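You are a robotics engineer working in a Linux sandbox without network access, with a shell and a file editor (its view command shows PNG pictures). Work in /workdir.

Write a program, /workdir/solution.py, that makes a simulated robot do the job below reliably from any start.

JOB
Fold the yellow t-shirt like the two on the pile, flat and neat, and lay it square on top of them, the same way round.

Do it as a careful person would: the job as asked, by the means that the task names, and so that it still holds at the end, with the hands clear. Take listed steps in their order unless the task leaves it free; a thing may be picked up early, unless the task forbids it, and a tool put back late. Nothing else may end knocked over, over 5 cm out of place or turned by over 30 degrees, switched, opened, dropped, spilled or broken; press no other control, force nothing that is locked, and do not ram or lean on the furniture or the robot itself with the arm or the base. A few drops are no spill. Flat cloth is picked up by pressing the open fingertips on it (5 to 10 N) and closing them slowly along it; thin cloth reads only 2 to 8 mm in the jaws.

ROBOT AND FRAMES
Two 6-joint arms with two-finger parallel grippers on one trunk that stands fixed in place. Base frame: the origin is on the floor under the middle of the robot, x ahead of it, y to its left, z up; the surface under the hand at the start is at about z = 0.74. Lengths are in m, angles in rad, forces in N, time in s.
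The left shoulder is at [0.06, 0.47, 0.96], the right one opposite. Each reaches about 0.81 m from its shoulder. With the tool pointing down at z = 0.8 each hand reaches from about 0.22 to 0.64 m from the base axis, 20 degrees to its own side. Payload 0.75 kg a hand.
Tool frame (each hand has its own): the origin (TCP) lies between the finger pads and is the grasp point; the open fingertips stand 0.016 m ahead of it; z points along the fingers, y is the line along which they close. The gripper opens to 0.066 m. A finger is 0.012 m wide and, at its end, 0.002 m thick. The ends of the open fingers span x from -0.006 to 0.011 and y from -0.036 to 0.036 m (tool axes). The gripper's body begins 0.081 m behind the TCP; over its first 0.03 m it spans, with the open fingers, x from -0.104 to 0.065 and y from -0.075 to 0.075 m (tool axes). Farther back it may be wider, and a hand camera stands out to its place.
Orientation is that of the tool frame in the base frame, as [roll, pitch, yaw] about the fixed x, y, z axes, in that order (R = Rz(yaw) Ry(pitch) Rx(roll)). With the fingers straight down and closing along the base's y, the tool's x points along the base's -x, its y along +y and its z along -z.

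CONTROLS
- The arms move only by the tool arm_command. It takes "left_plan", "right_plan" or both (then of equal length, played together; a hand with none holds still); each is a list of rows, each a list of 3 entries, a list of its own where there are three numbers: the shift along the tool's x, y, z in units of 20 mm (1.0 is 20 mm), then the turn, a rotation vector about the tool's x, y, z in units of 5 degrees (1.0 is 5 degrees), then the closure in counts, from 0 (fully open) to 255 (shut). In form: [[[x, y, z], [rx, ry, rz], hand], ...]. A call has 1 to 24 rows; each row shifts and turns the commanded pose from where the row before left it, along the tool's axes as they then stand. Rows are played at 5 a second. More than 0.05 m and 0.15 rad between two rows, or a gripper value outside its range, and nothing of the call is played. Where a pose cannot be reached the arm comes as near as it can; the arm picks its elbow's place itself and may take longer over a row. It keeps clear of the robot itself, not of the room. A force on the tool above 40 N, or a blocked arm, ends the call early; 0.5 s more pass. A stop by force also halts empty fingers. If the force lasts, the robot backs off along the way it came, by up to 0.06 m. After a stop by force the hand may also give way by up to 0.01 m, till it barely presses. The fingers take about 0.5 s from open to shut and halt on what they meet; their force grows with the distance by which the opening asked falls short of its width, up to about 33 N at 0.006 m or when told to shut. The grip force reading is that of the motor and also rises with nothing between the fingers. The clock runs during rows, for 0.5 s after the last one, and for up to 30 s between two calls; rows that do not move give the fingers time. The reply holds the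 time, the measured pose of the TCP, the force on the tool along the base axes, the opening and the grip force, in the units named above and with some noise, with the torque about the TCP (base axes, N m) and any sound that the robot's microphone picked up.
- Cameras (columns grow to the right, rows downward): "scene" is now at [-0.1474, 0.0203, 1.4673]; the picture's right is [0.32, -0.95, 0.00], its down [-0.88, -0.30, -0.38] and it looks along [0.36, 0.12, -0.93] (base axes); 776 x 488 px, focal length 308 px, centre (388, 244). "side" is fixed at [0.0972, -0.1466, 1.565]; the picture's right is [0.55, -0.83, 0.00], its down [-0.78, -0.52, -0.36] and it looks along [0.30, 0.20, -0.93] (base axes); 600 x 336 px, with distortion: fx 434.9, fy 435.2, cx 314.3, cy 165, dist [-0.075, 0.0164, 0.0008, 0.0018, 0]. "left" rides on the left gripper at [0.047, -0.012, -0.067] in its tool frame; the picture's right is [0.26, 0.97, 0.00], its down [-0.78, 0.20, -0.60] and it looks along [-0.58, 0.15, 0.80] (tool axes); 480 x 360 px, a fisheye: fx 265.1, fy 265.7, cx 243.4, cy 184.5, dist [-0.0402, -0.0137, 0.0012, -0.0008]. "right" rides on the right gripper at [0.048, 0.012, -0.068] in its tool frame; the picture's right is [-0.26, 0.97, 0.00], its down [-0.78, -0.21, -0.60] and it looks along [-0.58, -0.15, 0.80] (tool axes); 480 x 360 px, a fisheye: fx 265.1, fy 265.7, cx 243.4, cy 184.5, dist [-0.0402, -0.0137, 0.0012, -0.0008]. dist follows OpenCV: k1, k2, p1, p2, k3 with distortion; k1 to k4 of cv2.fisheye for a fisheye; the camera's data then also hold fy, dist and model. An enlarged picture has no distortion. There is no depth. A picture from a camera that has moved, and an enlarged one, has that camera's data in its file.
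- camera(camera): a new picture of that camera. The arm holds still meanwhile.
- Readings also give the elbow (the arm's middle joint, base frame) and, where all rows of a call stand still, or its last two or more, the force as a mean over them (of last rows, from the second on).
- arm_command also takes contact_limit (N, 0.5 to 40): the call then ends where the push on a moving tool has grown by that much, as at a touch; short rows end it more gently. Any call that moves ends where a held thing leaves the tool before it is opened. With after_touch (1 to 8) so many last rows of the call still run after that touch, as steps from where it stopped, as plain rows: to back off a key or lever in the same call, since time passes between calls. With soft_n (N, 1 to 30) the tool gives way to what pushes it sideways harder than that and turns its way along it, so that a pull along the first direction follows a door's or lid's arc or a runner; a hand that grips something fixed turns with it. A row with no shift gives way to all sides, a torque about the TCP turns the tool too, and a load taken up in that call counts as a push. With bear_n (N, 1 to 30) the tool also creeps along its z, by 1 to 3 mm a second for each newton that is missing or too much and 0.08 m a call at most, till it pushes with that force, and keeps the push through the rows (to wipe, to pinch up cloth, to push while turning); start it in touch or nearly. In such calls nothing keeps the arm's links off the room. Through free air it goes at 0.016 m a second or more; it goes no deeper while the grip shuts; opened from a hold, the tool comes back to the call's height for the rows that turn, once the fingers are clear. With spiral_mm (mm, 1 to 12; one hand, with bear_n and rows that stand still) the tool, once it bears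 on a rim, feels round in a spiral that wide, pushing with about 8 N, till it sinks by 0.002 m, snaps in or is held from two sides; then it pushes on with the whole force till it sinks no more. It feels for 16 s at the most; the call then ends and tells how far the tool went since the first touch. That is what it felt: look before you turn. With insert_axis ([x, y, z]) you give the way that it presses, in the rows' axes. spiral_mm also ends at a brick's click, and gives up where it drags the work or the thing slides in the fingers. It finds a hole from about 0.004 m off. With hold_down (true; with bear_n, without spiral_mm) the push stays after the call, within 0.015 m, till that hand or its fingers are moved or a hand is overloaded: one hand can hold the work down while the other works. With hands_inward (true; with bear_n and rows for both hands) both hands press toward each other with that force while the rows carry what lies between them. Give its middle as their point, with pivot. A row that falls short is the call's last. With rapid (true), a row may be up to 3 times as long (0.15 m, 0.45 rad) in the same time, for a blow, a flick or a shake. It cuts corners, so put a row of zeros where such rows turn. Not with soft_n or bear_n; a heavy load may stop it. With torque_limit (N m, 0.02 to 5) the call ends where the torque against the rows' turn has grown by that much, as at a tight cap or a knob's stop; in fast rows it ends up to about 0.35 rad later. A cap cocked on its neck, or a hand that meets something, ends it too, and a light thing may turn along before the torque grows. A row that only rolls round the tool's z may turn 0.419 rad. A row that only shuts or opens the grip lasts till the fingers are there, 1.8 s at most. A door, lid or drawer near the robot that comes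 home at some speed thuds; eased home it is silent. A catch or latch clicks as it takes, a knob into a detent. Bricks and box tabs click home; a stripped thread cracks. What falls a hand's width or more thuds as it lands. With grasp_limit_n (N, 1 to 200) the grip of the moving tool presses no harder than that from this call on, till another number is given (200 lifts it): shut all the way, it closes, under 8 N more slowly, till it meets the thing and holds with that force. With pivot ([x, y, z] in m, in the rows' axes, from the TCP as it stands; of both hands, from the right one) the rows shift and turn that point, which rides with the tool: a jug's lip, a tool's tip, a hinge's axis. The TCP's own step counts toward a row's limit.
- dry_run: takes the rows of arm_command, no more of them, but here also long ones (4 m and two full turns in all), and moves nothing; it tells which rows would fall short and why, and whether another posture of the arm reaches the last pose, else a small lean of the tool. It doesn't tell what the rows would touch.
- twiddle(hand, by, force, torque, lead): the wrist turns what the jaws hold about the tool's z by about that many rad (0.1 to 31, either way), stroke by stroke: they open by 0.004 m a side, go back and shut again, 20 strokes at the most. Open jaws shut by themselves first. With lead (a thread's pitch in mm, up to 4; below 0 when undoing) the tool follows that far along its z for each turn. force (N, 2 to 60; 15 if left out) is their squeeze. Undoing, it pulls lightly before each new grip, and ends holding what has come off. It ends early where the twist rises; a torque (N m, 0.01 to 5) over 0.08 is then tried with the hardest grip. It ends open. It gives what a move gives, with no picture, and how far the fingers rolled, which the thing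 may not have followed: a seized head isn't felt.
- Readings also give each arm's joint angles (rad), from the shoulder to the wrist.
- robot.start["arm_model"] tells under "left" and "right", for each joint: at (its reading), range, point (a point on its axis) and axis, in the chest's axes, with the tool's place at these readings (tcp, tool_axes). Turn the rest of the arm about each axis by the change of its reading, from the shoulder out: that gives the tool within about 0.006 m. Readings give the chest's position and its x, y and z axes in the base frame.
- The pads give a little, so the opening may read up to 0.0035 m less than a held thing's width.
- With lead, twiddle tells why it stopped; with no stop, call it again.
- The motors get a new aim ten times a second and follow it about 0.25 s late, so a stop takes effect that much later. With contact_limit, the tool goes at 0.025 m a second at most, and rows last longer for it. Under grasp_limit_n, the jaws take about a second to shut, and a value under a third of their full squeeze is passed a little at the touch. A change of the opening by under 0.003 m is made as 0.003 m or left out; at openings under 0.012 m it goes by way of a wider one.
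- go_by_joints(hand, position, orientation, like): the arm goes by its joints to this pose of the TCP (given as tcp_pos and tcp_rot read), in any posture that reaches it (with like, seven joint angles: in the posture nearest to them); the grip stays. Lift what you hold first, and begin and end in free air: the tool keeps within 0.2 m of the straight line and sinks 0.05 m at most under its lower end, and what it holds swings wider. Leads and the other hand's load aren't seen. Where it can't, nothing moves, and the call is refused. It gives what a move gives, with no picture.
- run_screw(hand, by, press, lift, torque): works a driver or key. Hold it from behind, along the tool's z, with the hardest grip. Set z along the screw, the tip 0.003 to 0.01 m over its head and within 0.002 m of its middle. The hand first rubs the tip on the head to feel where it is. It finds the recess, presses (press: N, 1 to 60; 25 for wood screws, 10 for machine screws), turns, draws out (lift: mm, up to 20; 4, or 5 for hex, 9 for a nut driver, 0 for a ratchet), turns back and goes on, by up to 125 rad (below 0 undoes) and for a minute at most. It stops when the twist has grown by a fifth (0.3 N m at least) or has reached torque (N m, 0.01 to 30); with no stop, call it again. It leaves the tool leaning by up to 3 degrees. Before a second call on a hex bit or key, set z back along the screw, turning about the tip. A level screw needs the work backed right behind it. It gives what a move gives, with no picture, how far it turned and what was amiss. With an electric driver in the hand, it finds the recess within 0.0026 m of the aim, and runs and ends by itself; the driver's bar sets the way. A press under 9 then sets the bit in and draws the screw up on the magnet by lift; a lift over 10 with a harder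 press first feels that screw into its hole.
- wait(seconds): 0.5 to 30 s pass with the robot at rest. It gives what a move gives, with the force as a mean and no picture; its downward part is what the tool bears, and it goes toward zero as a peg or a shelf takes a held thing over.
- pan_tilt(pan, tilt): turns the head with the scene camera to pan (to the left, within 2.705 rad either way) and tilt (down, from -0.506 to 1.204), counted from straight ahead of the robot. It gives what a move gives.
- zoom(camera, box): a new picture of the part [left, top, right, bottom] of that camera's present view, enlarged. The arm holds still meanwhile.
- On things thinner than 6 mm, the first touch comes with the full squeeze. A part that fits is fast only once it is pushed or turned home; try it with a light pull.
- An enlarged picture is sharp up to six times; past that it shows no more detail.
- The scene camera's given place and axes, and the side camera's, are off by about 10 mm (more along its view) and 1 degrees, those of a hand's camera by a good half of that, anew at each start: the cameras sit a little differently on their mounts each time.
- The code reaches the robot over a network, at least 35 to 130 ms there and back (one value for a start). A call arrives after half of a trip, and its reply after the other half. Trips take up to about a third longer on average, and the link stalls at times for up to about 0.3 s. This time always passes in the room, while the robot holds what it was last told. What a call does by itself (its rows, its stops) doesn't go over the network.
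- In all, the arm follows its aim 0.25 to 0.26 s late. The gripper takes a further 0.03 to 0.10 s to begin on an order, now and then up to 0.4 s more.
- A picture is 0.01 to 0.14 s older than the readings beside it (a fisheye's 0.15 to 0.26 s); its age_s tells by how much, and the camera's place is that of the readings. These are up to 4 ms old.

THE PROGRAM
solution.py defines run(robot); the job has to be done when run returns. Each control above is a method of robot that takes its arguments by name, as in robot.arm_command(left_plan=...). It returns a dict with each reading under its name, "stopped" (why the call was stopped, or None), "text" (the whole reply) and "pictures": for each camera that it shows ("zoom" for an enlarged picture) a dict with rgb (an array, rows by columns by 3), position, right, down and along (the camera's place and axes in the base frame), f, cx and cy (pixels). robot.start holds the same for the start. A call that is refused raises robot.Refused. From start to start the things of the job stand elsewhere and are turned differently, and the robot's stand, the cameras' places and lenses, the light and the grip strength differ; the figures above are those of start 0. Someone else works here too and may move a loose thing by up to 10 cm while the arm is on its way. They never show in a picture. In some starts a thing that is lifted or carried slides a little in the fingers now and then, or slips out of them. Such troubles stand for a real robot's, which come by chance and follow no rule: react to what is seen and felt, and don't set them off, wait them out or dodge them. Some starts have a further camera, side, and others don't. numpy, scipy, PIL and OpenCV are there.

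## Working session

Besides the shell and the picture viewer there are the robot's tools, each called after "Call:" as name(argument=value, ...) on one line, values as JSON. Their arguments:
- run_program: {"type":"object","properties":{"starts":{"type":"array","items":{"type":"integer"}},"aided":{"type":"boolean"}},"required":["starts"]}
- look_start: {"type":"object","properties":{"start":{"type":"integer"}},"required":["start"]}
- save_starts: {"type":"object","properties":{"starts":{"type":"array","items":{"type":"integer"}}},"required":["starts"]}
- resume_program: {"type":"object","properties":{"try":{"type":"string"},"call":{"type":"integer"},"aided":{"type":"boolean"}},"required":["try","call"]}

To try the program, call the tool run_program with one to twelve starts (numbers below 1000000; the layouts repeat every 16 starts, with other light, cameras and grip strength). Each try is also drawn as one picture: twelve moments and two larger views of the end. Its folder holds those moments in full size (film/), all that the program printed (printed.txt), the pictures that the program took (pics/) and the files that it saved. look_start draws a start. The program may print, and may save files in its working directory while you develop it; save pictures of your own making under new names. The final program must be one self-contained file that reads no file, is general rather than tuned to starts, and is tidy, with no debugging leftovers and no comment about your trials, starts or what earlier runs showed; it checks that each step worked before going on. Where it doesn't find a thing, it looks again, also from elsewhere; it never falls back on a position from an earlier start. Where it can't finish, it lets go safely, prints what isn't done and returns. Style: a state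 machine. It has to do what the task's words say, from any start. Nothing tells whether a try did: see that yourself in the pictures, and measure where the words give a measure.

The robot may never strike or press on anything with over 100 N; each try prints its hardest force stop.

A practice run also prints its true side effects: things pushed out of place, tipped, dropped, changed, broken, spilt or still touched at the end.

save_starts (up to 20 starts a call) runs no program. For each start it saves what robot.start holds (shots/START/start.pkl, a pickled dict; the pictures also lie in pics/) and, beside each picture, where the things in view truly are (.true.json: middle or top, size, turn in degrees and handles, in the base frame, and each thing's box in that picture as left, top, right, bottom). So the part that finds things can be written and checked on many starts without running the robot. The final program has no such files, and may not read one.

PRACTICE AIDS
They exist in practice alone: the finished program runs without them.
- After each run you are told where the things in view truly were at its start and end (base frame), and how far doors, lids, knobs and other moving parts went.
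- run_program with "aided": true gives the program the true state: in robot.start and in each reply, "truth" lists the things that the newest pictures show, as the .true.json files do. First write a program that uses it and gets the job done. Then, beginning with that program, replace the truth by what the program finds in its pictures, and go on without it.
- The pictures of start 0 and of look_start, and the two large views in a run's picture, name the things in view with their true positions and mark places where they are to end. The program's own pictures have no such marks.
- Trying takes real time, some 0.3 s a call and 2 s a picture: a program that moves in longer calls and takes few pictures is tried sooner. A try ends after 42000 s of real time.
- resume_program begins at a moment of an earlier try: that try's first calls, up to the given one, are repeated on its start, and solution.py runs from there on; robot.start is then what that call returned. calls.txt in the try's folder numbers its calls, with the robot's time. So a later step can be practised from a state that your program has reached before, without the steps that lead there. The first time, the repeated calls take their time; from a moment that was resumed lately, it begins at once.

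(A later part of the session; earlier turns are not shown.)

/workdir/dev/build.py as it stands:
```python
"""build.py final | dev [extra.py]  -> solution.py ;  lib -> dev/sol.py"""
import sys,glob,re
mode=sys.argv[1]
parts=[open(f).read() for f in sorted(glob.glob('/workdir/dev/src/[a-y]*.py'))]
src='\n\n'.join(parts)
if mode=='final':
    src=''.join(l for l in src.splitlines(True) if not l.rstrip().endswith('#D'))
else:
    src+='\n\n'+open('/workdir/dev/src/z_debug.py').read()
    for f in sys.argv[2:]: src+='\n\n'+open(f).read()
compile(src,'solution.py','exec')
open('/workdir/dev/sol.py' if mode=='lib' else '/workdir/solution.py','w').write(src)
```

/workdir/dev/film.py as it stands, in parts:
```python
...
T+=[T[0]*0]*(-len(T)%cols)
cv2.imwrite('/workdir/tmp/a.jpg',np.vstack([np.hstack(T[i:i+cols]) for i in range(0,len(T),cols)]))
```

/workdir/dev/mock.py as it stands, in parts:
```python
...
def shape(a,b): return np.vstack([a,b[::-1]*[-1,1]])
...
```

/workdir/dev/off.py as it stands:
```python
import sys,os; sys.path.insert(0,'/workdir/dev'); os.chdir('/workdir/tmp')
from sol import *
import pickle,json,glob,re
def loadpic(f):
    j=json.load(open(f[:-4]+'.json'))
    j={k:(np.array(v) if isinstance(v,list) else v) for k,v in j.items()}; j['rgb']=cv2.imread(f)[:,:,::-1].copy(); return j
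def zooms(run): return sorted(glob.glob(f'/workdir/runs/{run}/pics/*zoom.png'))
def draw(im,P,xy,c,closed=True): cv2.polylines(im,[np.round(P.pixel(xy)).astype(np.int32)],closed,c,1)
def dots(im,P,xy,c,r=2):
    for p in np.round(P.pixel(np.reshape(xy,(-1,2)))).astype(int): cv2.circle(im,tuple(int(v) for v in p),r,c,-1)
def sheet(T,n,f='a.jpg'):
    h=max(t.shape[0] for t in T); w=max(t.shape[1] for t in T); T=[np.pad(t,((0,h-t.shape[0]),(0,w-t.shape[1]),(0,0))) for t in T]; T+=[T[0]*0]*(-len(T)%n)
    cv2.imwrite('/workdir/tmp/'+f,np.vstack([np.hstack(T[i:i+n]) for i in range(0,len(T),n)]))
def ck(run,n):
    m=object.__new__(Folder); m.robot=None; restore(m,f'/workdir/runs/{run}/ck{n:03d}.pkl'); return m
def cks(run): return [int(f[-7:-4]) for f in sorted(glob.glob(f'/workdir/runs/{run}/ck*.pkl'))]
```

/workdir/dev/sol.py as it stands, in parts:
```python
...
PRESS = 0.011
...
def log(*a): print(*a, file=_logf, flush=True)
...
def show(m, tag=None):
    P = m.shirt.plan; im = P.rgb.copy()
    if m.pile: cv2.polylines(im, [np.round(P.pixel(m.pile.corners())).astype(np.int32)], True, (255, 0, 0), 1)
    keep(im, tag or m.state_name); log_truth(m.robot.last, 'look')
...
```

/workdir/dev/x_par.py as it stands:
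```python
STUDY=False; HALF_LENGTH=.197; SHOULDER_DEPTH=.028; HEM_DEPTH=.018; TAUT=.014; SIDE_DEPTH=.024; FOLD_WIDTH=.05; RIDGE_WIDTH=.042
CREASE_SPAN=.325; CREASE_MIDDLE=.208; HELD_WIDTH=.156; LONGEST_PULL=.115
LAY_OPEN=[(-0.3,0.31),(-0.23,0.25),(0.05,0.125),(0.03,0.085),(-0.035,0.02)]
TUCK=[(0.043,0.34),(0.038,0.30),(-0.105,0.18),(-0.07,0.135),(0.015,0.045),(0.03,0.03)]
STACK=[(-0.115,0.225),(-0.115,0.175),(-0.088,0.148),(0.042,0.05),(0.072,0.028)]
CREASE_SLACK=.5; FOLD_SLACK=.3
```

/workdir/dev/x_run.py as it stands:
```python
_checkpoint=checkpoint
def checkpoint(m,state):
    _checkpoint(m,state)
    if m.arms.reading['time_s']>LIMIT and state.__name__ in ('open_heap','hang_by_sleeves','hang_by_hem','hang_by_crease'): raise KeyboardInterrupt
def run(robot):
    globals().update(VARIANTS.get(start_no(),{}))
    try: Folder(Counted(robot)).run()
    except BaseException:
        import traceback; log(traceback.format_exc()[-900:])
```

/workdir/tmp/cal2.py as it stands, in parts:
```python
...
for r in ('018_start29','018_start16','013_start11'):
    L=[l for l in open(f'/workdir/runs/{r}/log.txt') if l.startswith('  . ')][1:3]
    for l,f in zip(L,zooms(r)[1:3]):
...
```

```bash
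cd /workdir; cat > dev/x_var.py <<'E'
LIMIT=85
VARIANTS={35:dict(RIDGE_WIDTH=.032),32:dict(RIDGE_WIDTH=.052),24:dict(PRESS=.015)}
E
python3 dev/build.py dev dev/x_par.py dev/x_var.py dev/x_run.py
cat > dev/show.sh <<'E'
#!/bin/bash
# show.sh RUN : short logs of all its starts
for d in /workdir/runs/$1_*; do echo "=== ${d##*/}"; grep -v "^  \. " $d/log.txt | grep -v "pinch left\|pinch right\|truth look\|  option\|  spot" | sed 's/ real=[0-9]*//; s/^STATE /|/; s/  */ /g' | cut -c1-300 | tr '\n' ' ' | sed 's/|assess/\n|assess/g; s/|check_/\n|check_/g; s/|stretch/\n|stretch/g'; echo; done
E
chmod +x dev/show.sh
```

```text
(no output)
```

Call:
run_program(starts=[29,30,41,35,32,24], aided=true)

```text
start 29: the program ran to its end; ended at 89 s after 67 calls; force stops 0; side effects: none; picture: runs/019_start29/film.png
truly, at the start (base frame, m): yellow t-shirt middle [0.327, 0.021, 0.763], its own corners (two of the hem, then the upper outer ends) [[0.236, 0.013, 0.742], [0.298, -0.055, 0.755], [0.37, -0.074, 0.752], [0.305, 0.126, 0.741]], the middle of its top edge [0.429, -0.027, 0.755], 24% lying open; folded blue t-shirt middle [0.348, -0.272, 0.77], turned -72.0 degrees; folded red t-shirt middle [0.351, -0.261, 0.75], turned -75.0 degrees
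truly, at the end (base frame, m): yellow t-shirt middle [0.341, -0.274, 0.791], its own corners (two of the hem, then the upper outer ends) [[0.384, -0.161, 0.786], [0.42, -0.358, 0.768], [0.455, -0.328, 0.768], [0.371, -0.251, 0.785]], the middle of its top edge [0.427, -0.2, 0.782], 37% lying open; folded blue t-shirt middle [0.348, -0.272, 0.77], turned -72.0 degrees; folded red t-shirt middle [0.351, -0.261, 0.75], turned -75.0 degrees

start 30: the program ran to its end; ended at 70 s after 67 calls; force stops 0; side effects: none; picture: runs/019_start30/film.png
truly, at the start (base frame, m): yellow t-shirt middle [0.432, -0.044, 0.763], its own corners (two of the hem, then the upper outer ends) [[0.341, -0.05, 0.742], [0.401, -0.119, 0.755], [0.471, -0.138, 0.753], [0.413, 0.062, 0.741]], the middle of its top edge [0.532, -0.095, 0.755], 23% lying open; folded blue t-shirt middle [0.449, -0.237, 0.77], turned -83.0 degrees; folded red t-shirt middle [0.454, -0.228, 0.75], turned -85.0 degrees
truly, at the end (base frame, m): yellow t-shirt middle [0.509, 0.22, 0.762], its own corners (two of the hem, then the upper outer ends) [[0.437, 0.312, 0.742], [0.433, 0.2, 0.755], [0.411, 0.152, 0.758], [0.5, 0.294, 0.77]], the middle of its top edge [0.566, 0.135, 0.742], 26% lying open; folded blue t-shirt middle [0.442, -0.251, 0.77], turned -81.0 degrees; folded red t-shirt middle [0.445, -0.241, 0.75], turned -82.0 degrees

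start 41: the program ran to its end; ended at 84 s after 66 calls; force stops 0; side effects: none; picture: runs/019_start41/film.png
truly, at the start (base frame, m): yellow t-shirt middle [0.379, -0.071, 0.763], its own corners (two of the hem, then the upper outer ends) [[0.293, -0.102, 0.742], [0.37, -0.151, 0.755], [0.445, -0.151, 0.752], [0.331, 0.025, 0.741]], the middle of its top edge [0.49, -0.091, 0.755], 24% lying open; folded blue t-shirt middle [0.375, -0.293, 0.77], turned -79.0 degrees; folded red t-shirt middle [0.379, -0.283, 0.75], turned -81.0 degrees
truly, at the end (base frame, m): yellow t-shirt middle [0.359, -0.275, 0.792], its own corners (two of the hem, then the upper outer ends) [[0.433, -0.196, 0.781], [0.429, -0.363, 0.798], [0.413, -0.243, 0.791], [0.391, -0.271, 0.786]], the middle of its top edge [0.466, -0.251, 0.782], 31% lying open; folded blue t-shirt middle [0.375, -0.293, 0.77], turned -79.0 degrees; folded red t-shirt middle [0.379, -0.283, 0.75], turned -81.0 degrees

start 35: the program ran to its end; ended at 94 s after 71 calls; force stops 0; side effects: none; picture: runs/019_start35/film.png
truly, at the start (base frame, m): yellow t-shirt middle [0.335, 0.007, 0.763], its own corners (two of the hem, then the upper outer ends) [[0.244, 0.0, 0.742], [0.305, -0.068, 0.755], [0.377, -0.089, 0.752], [0.315, 0.112, 0.741]], the middle of its top edge [0.436, -0.042, 0.755], 24% lying open; folded blue t-shirt middle [0.345, -0.295, 0.77], turned -80.0 degrees; folded red t-shirt middle [0.349, -0.286, 0.75], turned -83.0 degrees
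truly, at the end (base frame, m): yellow t-shirt middle [0.336, -0.283, 0.793], its own corners (two of the hem, then the upper outer ends) [[0.376, -0.182, 0.755], [0.394, -0.335, 0.785], [0.376, -0.312, 0.798], [0.357, -0.231, 0.791]], the middle of its top edge [0.457, -0.257, 0.775], 36% lying open; folded blue t-shirt middle [0.345, -0.295, 0.77], turned -80.0 degrees; folded red t-shirt middle [0.349, -0.286, 0.75], turned -83.0 degrees

start 32: the program ran to its end; ended at 91 s after 68 calls; force stops 0; side effects: none; picture: runs/019_start32/film.png
truly, at the start (base frame, m): yellow t-shirt middle [0.369, -0.062, 0.763], its own corners (two of the hem, then the upper outer ends) [[0.282, -0.093, 0.742], [0.359, -0.142, 0.755], [0.434, -0.143, 0.752], [0.322, 0.035, 0.741]], the middle of its top edge [0.479, -0.083, 0.755], 24% lying open; folded blue t-shirt middle [0.355, -0.246, 0.77], turned -97.0 degrees; folded red t-shirt middle [0.36, -0.241, 0.75], turned -100.0 degrees
truly, at the end (base frame, m): yellow t-shirt middle [0.355, -0.247, 0.791], its own corners (two of the hem, then the upper outer ends) [[0.45, -0.178, 0.786], [0.405, -0.371, 0.759], [0.406, -0.26, 0.794], [0.396, -0.248, 0.787]], the middle of its top edge [0.459, -0.256, 0.779], 34% lying open; folded blue t-shirt middle [0.355, -0.246, 0.77], turned -97.0 degrees; folded red t-shirt middle [0.36, -0.241, 0.75], turned -100.0 degrees

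start 24: the program ran to its end; ended at 87 s after 67 calls; force stops 0; side effects: none; picture: runs/019_start24/film.png
truly, at the start (base frame, m): yellow t-shirt middle [0.36, 0.118, 0.763], its own corners (two of the hem, then the upper outer ends) [[0.277, 0.079, 0.742], [0.359, 0.038, 0.755], [0.434, 0.045, 0.752], [0.302, 0.209, 0.741]], the middle of its top edge [0.472, 0.11, 0.755], 24% lying open; folded blue t-shirt middle [0.418, -0.145, 0.77], turned -108.0 degrees; folded red t-shirt middle [0.422, -0.142, 0.75], turned -111.0 degrees
truly, at the end (base frame, m): yellow t-shirt middle [0.416, -0.14, 0.795], its own corners (two of the hem, then the upper outer ends) [[0.503, -0.12, 0.785], [0.429, -0.241, 0.786], [0.476, -0.161, 0.8], [0.452, -0.176, 0.79]], the middle of its top edge [0.516, -0.172, 0.781], 30% lying open
```

```bash
cd /workdir; dev/show.sh 019; cat > dev/rows.py <<'E'
"""rows.py RUN size tag,tag,... : one row a start, the last picture of each tag ('+tag' = first)"""
import sys,cv2,glob,numpy as np
S=int(sys.argv[2]); R=[]
for d in sorted(sum([glob.glob(f'/workdir/runs/{r}' if '_' in r else f'/workdir/runs/{r}_*') for r in sys.argv[1].split(',')],[])):
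    T=[]
    for tag in sys.argv[3].split(','):
        fs=sorted(glob.glob(d+f'/v*_{tag.lstrip("+")}.jpg')); o=np.zeros((S,S,3),np.uint8)
        if fs:
            f=fs[0 if tag[0]=='+' else -1]; im=cv2.imread(f); k=min(S/im.shape[1],S/im.shape[0]); im=cv2.resize(im,None,fx=k,fy=k,interpolation=cv2.INTER_AREA)[:S,:S]; o[:im.shape[0],:im.shape[1]]=im
            cv2.putText(o,d.split('/')[-1].replace('start','')+' '+f.split('/')[-1][1:-4],(3,13),0,.42,(255,0,0),1)
        T.append(o)
    R.append(np.hstack(T))
cv2.imwrite('/workdir/tmp/a.jpg',np.vstack(R))
E
python3 dev/rows.py 019 270 assess,crease,+held,check_strip,packet,check_pile
```

```text
=== 019_start24
|survey call=0 t=0.0  camera 4 [-0.002 0.006 0.002 -0.006 -0.005 0.015 0.004 0.001 -0.004 -0.002] cost 2.8 worst 2.1 mm 
|assess call=8 t=8.9  hem 0.41 area 0.030 print False frame [0.246 0.402] [ 0.213 -0.977]  upper 0.32 |open_heap call=12 t=12.2 |spread call=16 t=19.9 |lay_open call=25 t=27.7 
|assess call=27 t=33.1  hem 0.85 area 0.090 print True frame [0.714 0.178] [-0.997 0.076]  collar 0.0096 at [-0.001 0.077] [-0.997 0.076] |hang_by_crease call=31 t=36.3 
|stretch_crease call=35 t=45.0  span 0.3439719781443308 asked 0.36700000000000005 |tuck_sides call=41 t=51.0  held [0.035 0.039] [-0.083 -0.093] [0.118 0.131]  held [0.097 0.078] [-0.02 -0.061] [0.117 0.139]  held [0.122 0.104] [ 0.004 -0.037] [0.118 0.141] 
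|check_strip call=49 t=62.3  strip [0.159 0.373] [0.659 0.089] [-0.999 0.052] ends 0.013 0.380  edge 1 [73. 73. 75. 75. 77. 77. 77. 78. 79. 80. 80. 84.]  edge -1 [72. 72. 73. 72. 71. 72. 74. 76. 78. 79. 81. 84.] |take_strip call=53 t=66.1 |lay_on_pile call=57 t=73.7 
|check_pile call=64 t=84.0  result size [0.182 0.187] off [-0.002 -0.003] turn 3.500000000000011 [-0.098 -0.106] [0.093 0.092] pile [0.169 0.185] 
=== 019_start29
|survey call=0 t=0.0  camera 4 [ 0.011 0.006 0.002 0.002 -0.013 0.015 0.001 -0.001 -0.002 0. ] cost 1.7 worst 1.0 mm 
|assess call=8 t=8.5  hem 0.40 area 0.030 print False frame [ 0.076 -0.154] [0.886 0.464]  upper 0.31 |open_heap call=12 t=11.5 |spread call=16 t=19.5 |lay_open call=25 t=27.7 
|assess call=27 t=33.2  hem 0.96 area 0.081 print True frame [0.732 0.137] [-1. -0.]  collar 0.0090 at [0.014 0.109] [-1. -0.] |hang_by_crease call=31 t=36.2 
|stretch_crease call=35 t=44.5  span 0.3506775945547733 asked 0.36700000000000005 |tuck_sides call=41 t=50.9  held [0.035 0.033] [-0.087 -0.113] [0.121 0.147]  held [0.089 0.052] [-0.043 -0.099] [0.132 0.151]  held [0.117 0.056] [-0.016 -0.092] [0.133 0.148] 
|check_strip call=49 t=62.7  strip [0.171 0.378] [0.67 0.094] [-0.99 0.139] ends 0.014 0.384  edge 1 [85. 82. 78. 76. 79. 82. 84. 84. 86. 88. 92. 66.]  edge -1 [74. 76. 77. 79. 81. 83. 87. 87. 86. 86. 85. 82.] |take_strip call=53 t=66.5 |lay_on_pile call=57 t=75.0 
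|check_pile call=64 t=85.2  TRUE on pile: corners [[-85.0, 99.0], [85.0, 97.0], [123.0, -79.0], [-90.0, -99.0]] centre [-0. 7.] neck [-44. -97.] own [[-94.0, -69.0], [104.0, -42.0], [86.0, -84.0], [-13.0, -28.0]] top 0.814 pile [0.348, -0.272, 0.77] -72.0  result size [0.216 0.214] off [ 0.007 -0.004] turn 10.500000000000009 [-0.117 -0.119] [0.112 0.103] pile [0.171 0.185] 
=== 019_start30
|survey call=0 t=0.0  camera 4 [ 0.002 -0.001 -0.006 0.001 0.009 -0.009 -0. 0.001 0. -0.001] cost 0.7 worst 1.0 mm 
|assess call=8 t=8.1  hem 0.45 area 0.030 print False frame [0.441 0.263] [-0.169 -0.986]  upper 0.35 |open_heap call=12 t=11.1 |spread call=16 t=18.4 |lay_open call=37 t=44.1 
|assess call=39 t=49.4  hem 0.43 area 0.032 print False frame [0.212 0.283] [ 0.993 -0.115]  upper 0.32 |open_heap call=43 t=52.9  FAILED the shirt lies out of reach |recover call=43 t=52.9 
|assess call=47 t=57.4  hem 0.43 area 0.032 print False frame [0.212 0.283] [ 0.993 -0.116]  upper 0.32 |open_heap call=51 t=58.4  FAILED the shirt lies out of reach |recover call=51 t=58.4 
|assess call=55 t=62.9  hem 0.43 area 0.032 print False frame [0.212 0.282] [ 0.993 -0.115]  upper 0.32 |open_heap call=59 t=63.9  FAILED the shirt lies out of reach |recover call=59 t=63.9 
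|assess call=63 t=68.4  hem 0.43 area 0.032 print False frame [0.213 0.285] [ 0.992 -0.125]  upper 0.32 |open_heap call=67 t=69.4  FAILED the shirt lies out of reach 
=== 019_start32
|survey call=0 t=0.0  camera 4 [-0.008 0.004 0.007 -0.002 -0.005 0.005 0.003 -0.004 -0.002 0.004] cost 2.7 worst 1.4 mm 
|assess call=8 t=8.7  hem 0.42 area 0.030 print False frame [0.289 0.228] [ 0.136 -0.991]  upper 0.32 |open_heap call=12 t=11.9 |spread call=16 t=20.0 |lay_open call=25 t=28.7 
|assess call=27 t=34.3  hem 0.84 area 0.085 print True frame [0.714 0.123] [-0.995 0.1 ]  collar 0.0092 at [-0.003 0.088] [-0.995 0.1 ] |hang_by_crease call=31 t=37.4 
|stretch_crease call=35 t=46.0  span 0.3359349647966427 asked 0.35300000000000004 |tuck_sides call=40 t=51.5  held [0.035 0.039] [-0.089 -0.102] [0.124 0.141]  held [0.088 0.062] [-0.051 -0.085] [0.139 0.147]  held [0.115 0.076] [-0.023 -0.079] [0.139 0.155]  held [0.12 0.078] [-0.019 -0.078] [0.138 0.156] 
|check_strip call=50 t=64.1  strip [0.177 0.377] [0.674 0.093] [-0.994 0.113] ends 0.025 0.393  edge 1 [76. 81. 86. 87. 88. 88. 88. 89. 88. 87. 89. 95.]  edge -1 [75. 79. 82. 82. 83. 85. 86. 86. 88. 89. 89. 89.] |take_strip call=54 t=67.9 |lay_on_pile call=58 t=76.8 
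|check_pile call=65 t=87.4  TRUE on pile: corners [[87.0, 84.0], [111.0, -83.0], [-106.0, -83.0], [-85.0, 84.0]] centre [ 1. -0.] neck [ -3. -104.] own [[-79.0, -86.0], [118.0, -65.0], [8.0, -52.0], [-3.0, -41.0]] top 0.817 pile [0.355, -0.246, 0.77] -97.0  result size [0.207 0.193] off [ 0.005 -0.008] turn 2.4999999999999973 [-0.104 -0.112] [0.11 0.09] pile [0.17 0.183] 
=== 019_start35
|survey call=0 t=0.0  camera 4 [ 0.027 -0.022 -0.041 -0.023 -0.013 0.048 -0.009 0.001 0.008 0.001] cost 68.1 worst 12.9 mm  camera 6 [ 0.03 -0.017 -0.05 -0.026 -0.017 0.048 -0.008 -0.002 0.007 0.004] cost 90.6 worst 17.1 mm  camera 5 [-0.004 -0.001 0.001 -0.008 -0.001 0.002 0.002 -0.001 -0.001 0.001] cost 0.6 worst 0.7 mm 
|assess call=10 t=10.1  hem 0.40 area 0.029 print False frame [ 0.073 -0.155] [0.908 0.419]  upper 0.31 |open_heap call=14 t=13.6 |spread call=18 t=21.2 |lay_open call=27 t=29.5 
|assess call=29 t=35.0  hem 0.95 area 0.075 print True frame [0.74 0.132] [-1. 0.01]  collar 0.0090 at [0.008 0.122] [-1. 0.01] |hang_by_crease call=33 t=38.0 
|stretch_crease call=37 t=46.5  span 0.3379913422268907 asked 0.35300000000000004 |tuck_sides call=42 t=51.7  held [0.033 0.033] [-0.101 -0.101] [0.134 0.134]  held [0.069 0.072] [-0.08 -0.08] [0.149 0.151]  held [0.081 0.079] [-0.059 -0.093] [0.14 0.172]  held [0.107 0.081] [-0.062 -0.062] [0.169 0.143] 
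|check_strip call=53 t=66.0  strip [0.188 0.379] [0.665 0.127] [-1. 0.017] ends 0.015 0.391  edge 1 [89. 87. 91. 93. 94. 93. 92. 93. 96. 96. 93. 91.]  edge -1 [55. 63. 70. 77. 84. 90. 95. 97. 94. 88. 80. 69.] |take_strip call=57 t=69.6 |lay_on_pile call=61 t=78.3 
|check_pile call=68 t=89.4  TRUE on pile: corners [[-103.0, 96.0], [89.0, 90.0], [81.0, -87.0], [-104.0, -81.0]] centre [-13. 7.] neck [ -18. -117.] own [[-106.0, -50.0], [48.0, -41.0], [22.0, -28.0], [-61.0, -23.0]] top 0.819 pile [0.345, -0.295, 0.77] -80.0  result size [0.214 0.203] off [-0.01 -0.008] turn 0.9999999999999887 [-0.123 -0.118] [0.1 0.096] pile [0.167 0.182] 
=== 019_start41
|survey call=0 t=0.0  camera 4 [-0.004 0.002 0.001 -0.009 0.002 0.017 0.003 -0.001 -0.002 0.001] cost 1.1 worst 0.7 mm 
|assess call=8 t=7.8  hem 0.43 area 0.029 print False frame [0.302 0.224] [ 0.108 -0.994]  upper 0.33 |open_heap call=12 t=10.7 |spread call=16 t=17.9 |lay_open call=25 t=25.8 
|assess call=27 t=31.1  hem 0.92 area 0.084 print True frame [0.721 0.102] [-0.993 0.117]  collar 0.0095 at [0.003 0.098] [-0.993 0.117] |hang_by_crease call=31 t=34.0 
|stretch_crease call=35 t=41.8  span 0.33260716195574414 asked 0.35300000000000004 |tuck_sides call=40 t=47.0  held [0.035 0.031] [-0.078 -0.114] [0.113 0.144]  held [0.103 0.057] [-0.023 -0.095] [0.126 0.152]  held [0.12 0.065] [-0.005 -0.089] [0.126 0.154] 
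|check_strip call=48 t=57.8  strip [0.168 0.373] [0.659 0.088] [-0.983 0.182] ends 0.014 0.378  edge 1 [71. 74. 74. 75. 78. 80. 81. 83. 84. 85. 86. 86.]  edge -1 [66. 69. 72. 73. 75. 76. 78. 78. 81. 84. 85. 86.] |take_strip call=52 t=61.5 |lay_on_pile call=56 t=69.1 
|check_pile call=63 t=79.6  TRUE on pile: corners [[-106.0, 88.0], [52.0, 103.0], [79.0, -70.0], [-85.0, -101.0]] centre [-21. 12.] neck [-24. -97.] own [[-84.0, -75.0], [79.0, -40.0], [-42.0, -47.0], [-19.0, -20.0]] top 0.817 pile [0.375, -0.293, 0.77] -79.0  result size [0.198 0.196] off [-0.013 0. ] turn -4.000000000000005 [-0.113 -0.108] [0.094 0.1 ] pile [0.169 0.182] 
```

View /workdir/tmp/a.jpg

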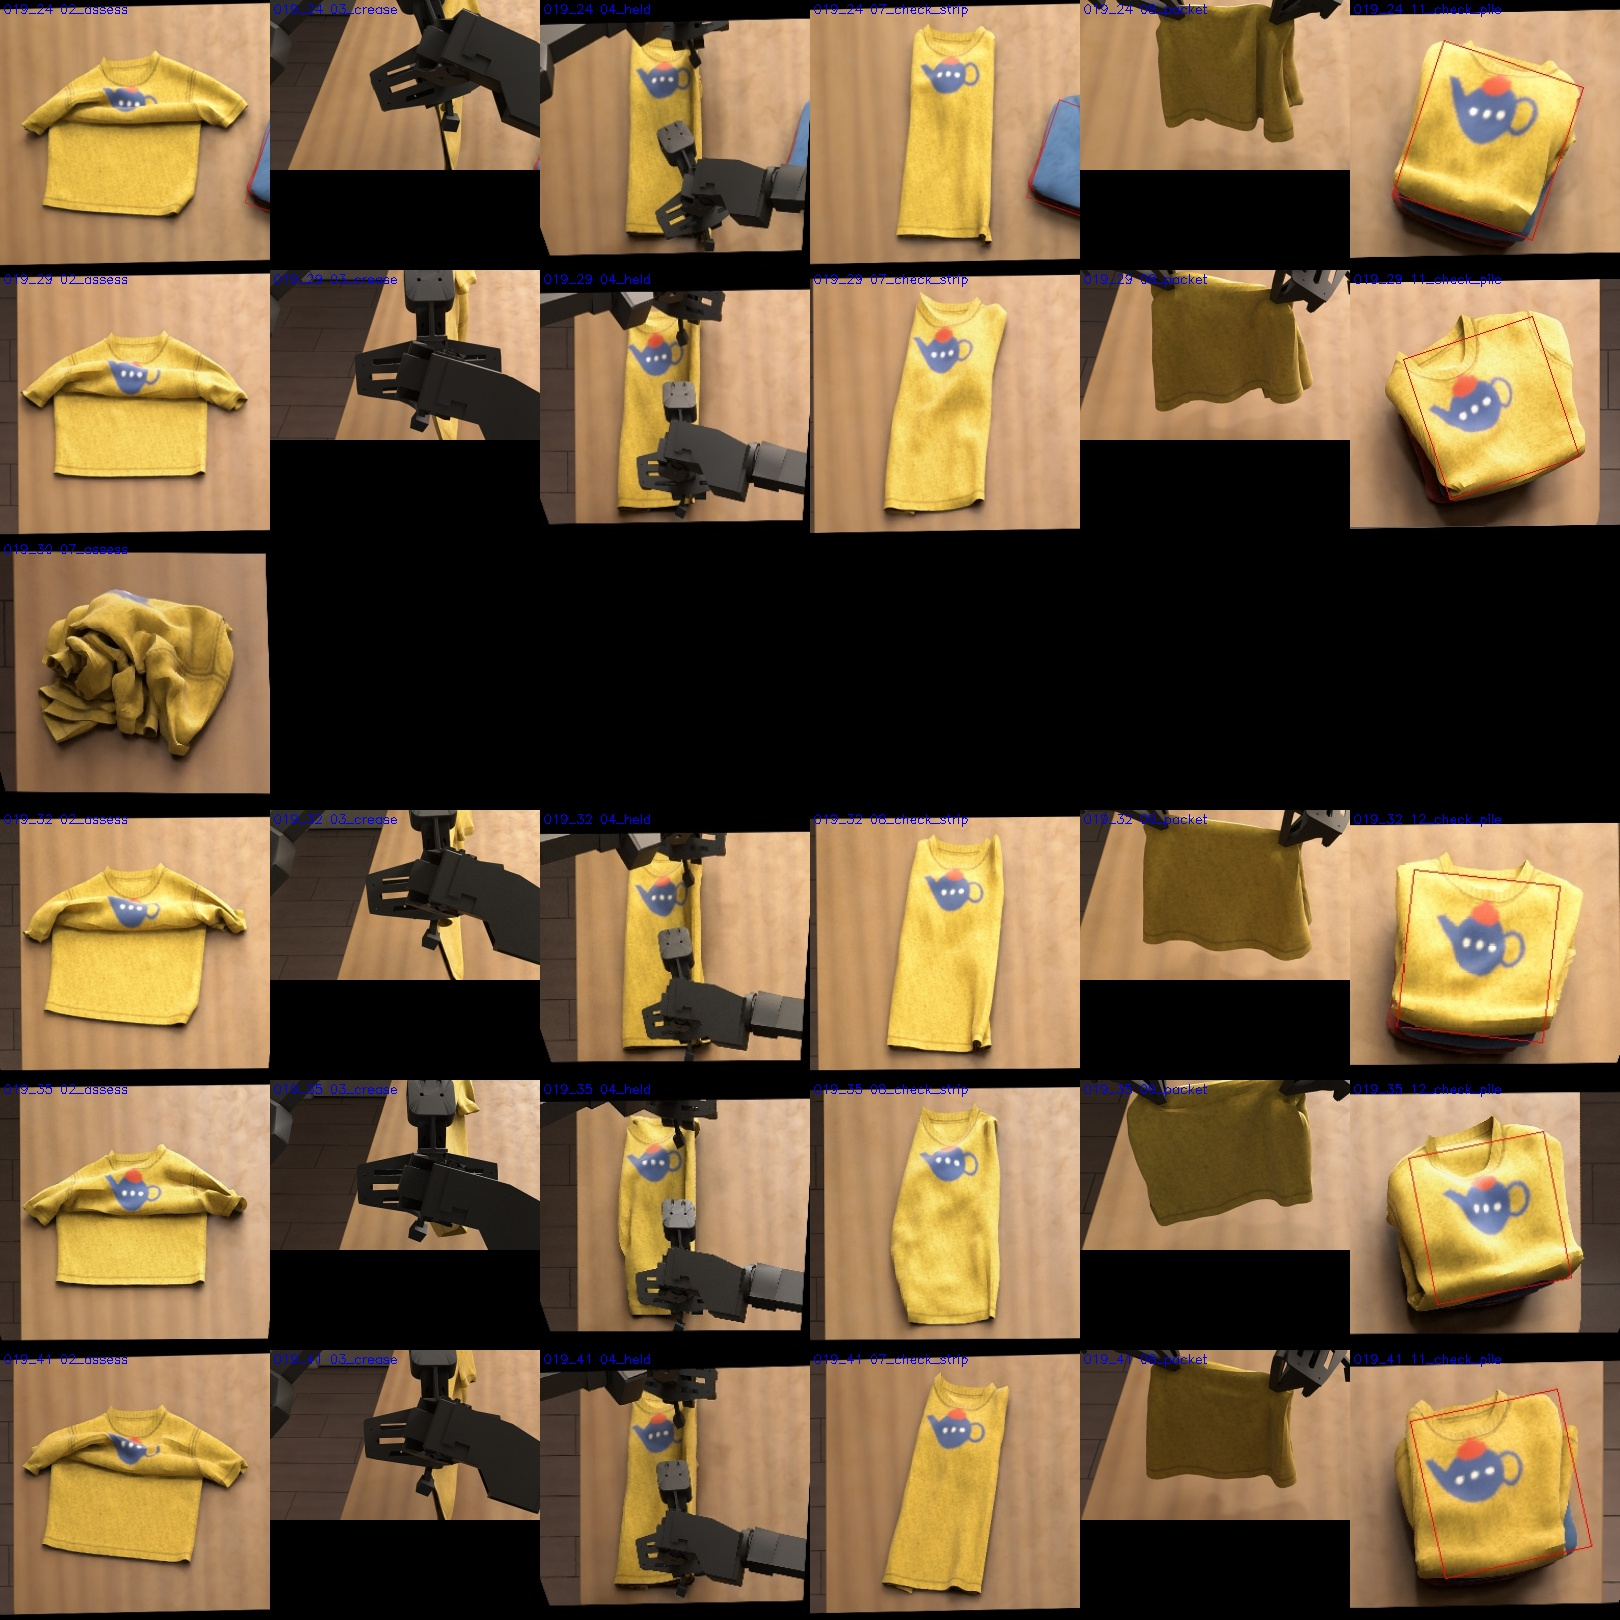

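```bash
cd /workdir; ls; ls dev dev/src; wc -l dev/src/* dev/*.py
```

```text
dev
pics
runs
shots
solution.py
start0
tmp
dev:
__pycache__
build.py
film.py
last.sh
layouts.py
lib0.py
mock.py
off.py
pick.py
rows.py
show.sh
sol.py
src
src_012
src_013
stack.py
x_cal.py
x_e.py
x_par.py
x_run.py
x_var.py

dev/src:
a_base.py
b_camera.py
c_scene.py
d_shirt.py
e_plan.py
f_machine.py
z_debug.py
   255 dev/src/a_base.py
   107 dev/src/b_camera.py
   110 dev/src/c_scene.py
   166 dev/src/d_shirt.py
   164 dev/src/e_plan.py
   388 dev/src/f_machine.py
    73 dev/src/z_debug.py
    12 dev/build.py
     9 dev/film.py
    21 dev/layouts.py
   214 dev/lib0.py
    67 dev/mock.py
    16 dev/off.py
    14 dev/pick.py
    13 dev/rows.py
  1283 dev/sol.py
     4 dev/stack.py
    24 dev/x_cal.py
     4 dev/x_e.py
     6 dev/x_par.py
     9 dev/x_run.py
     2 dev/x_var.py
  2961 total
```

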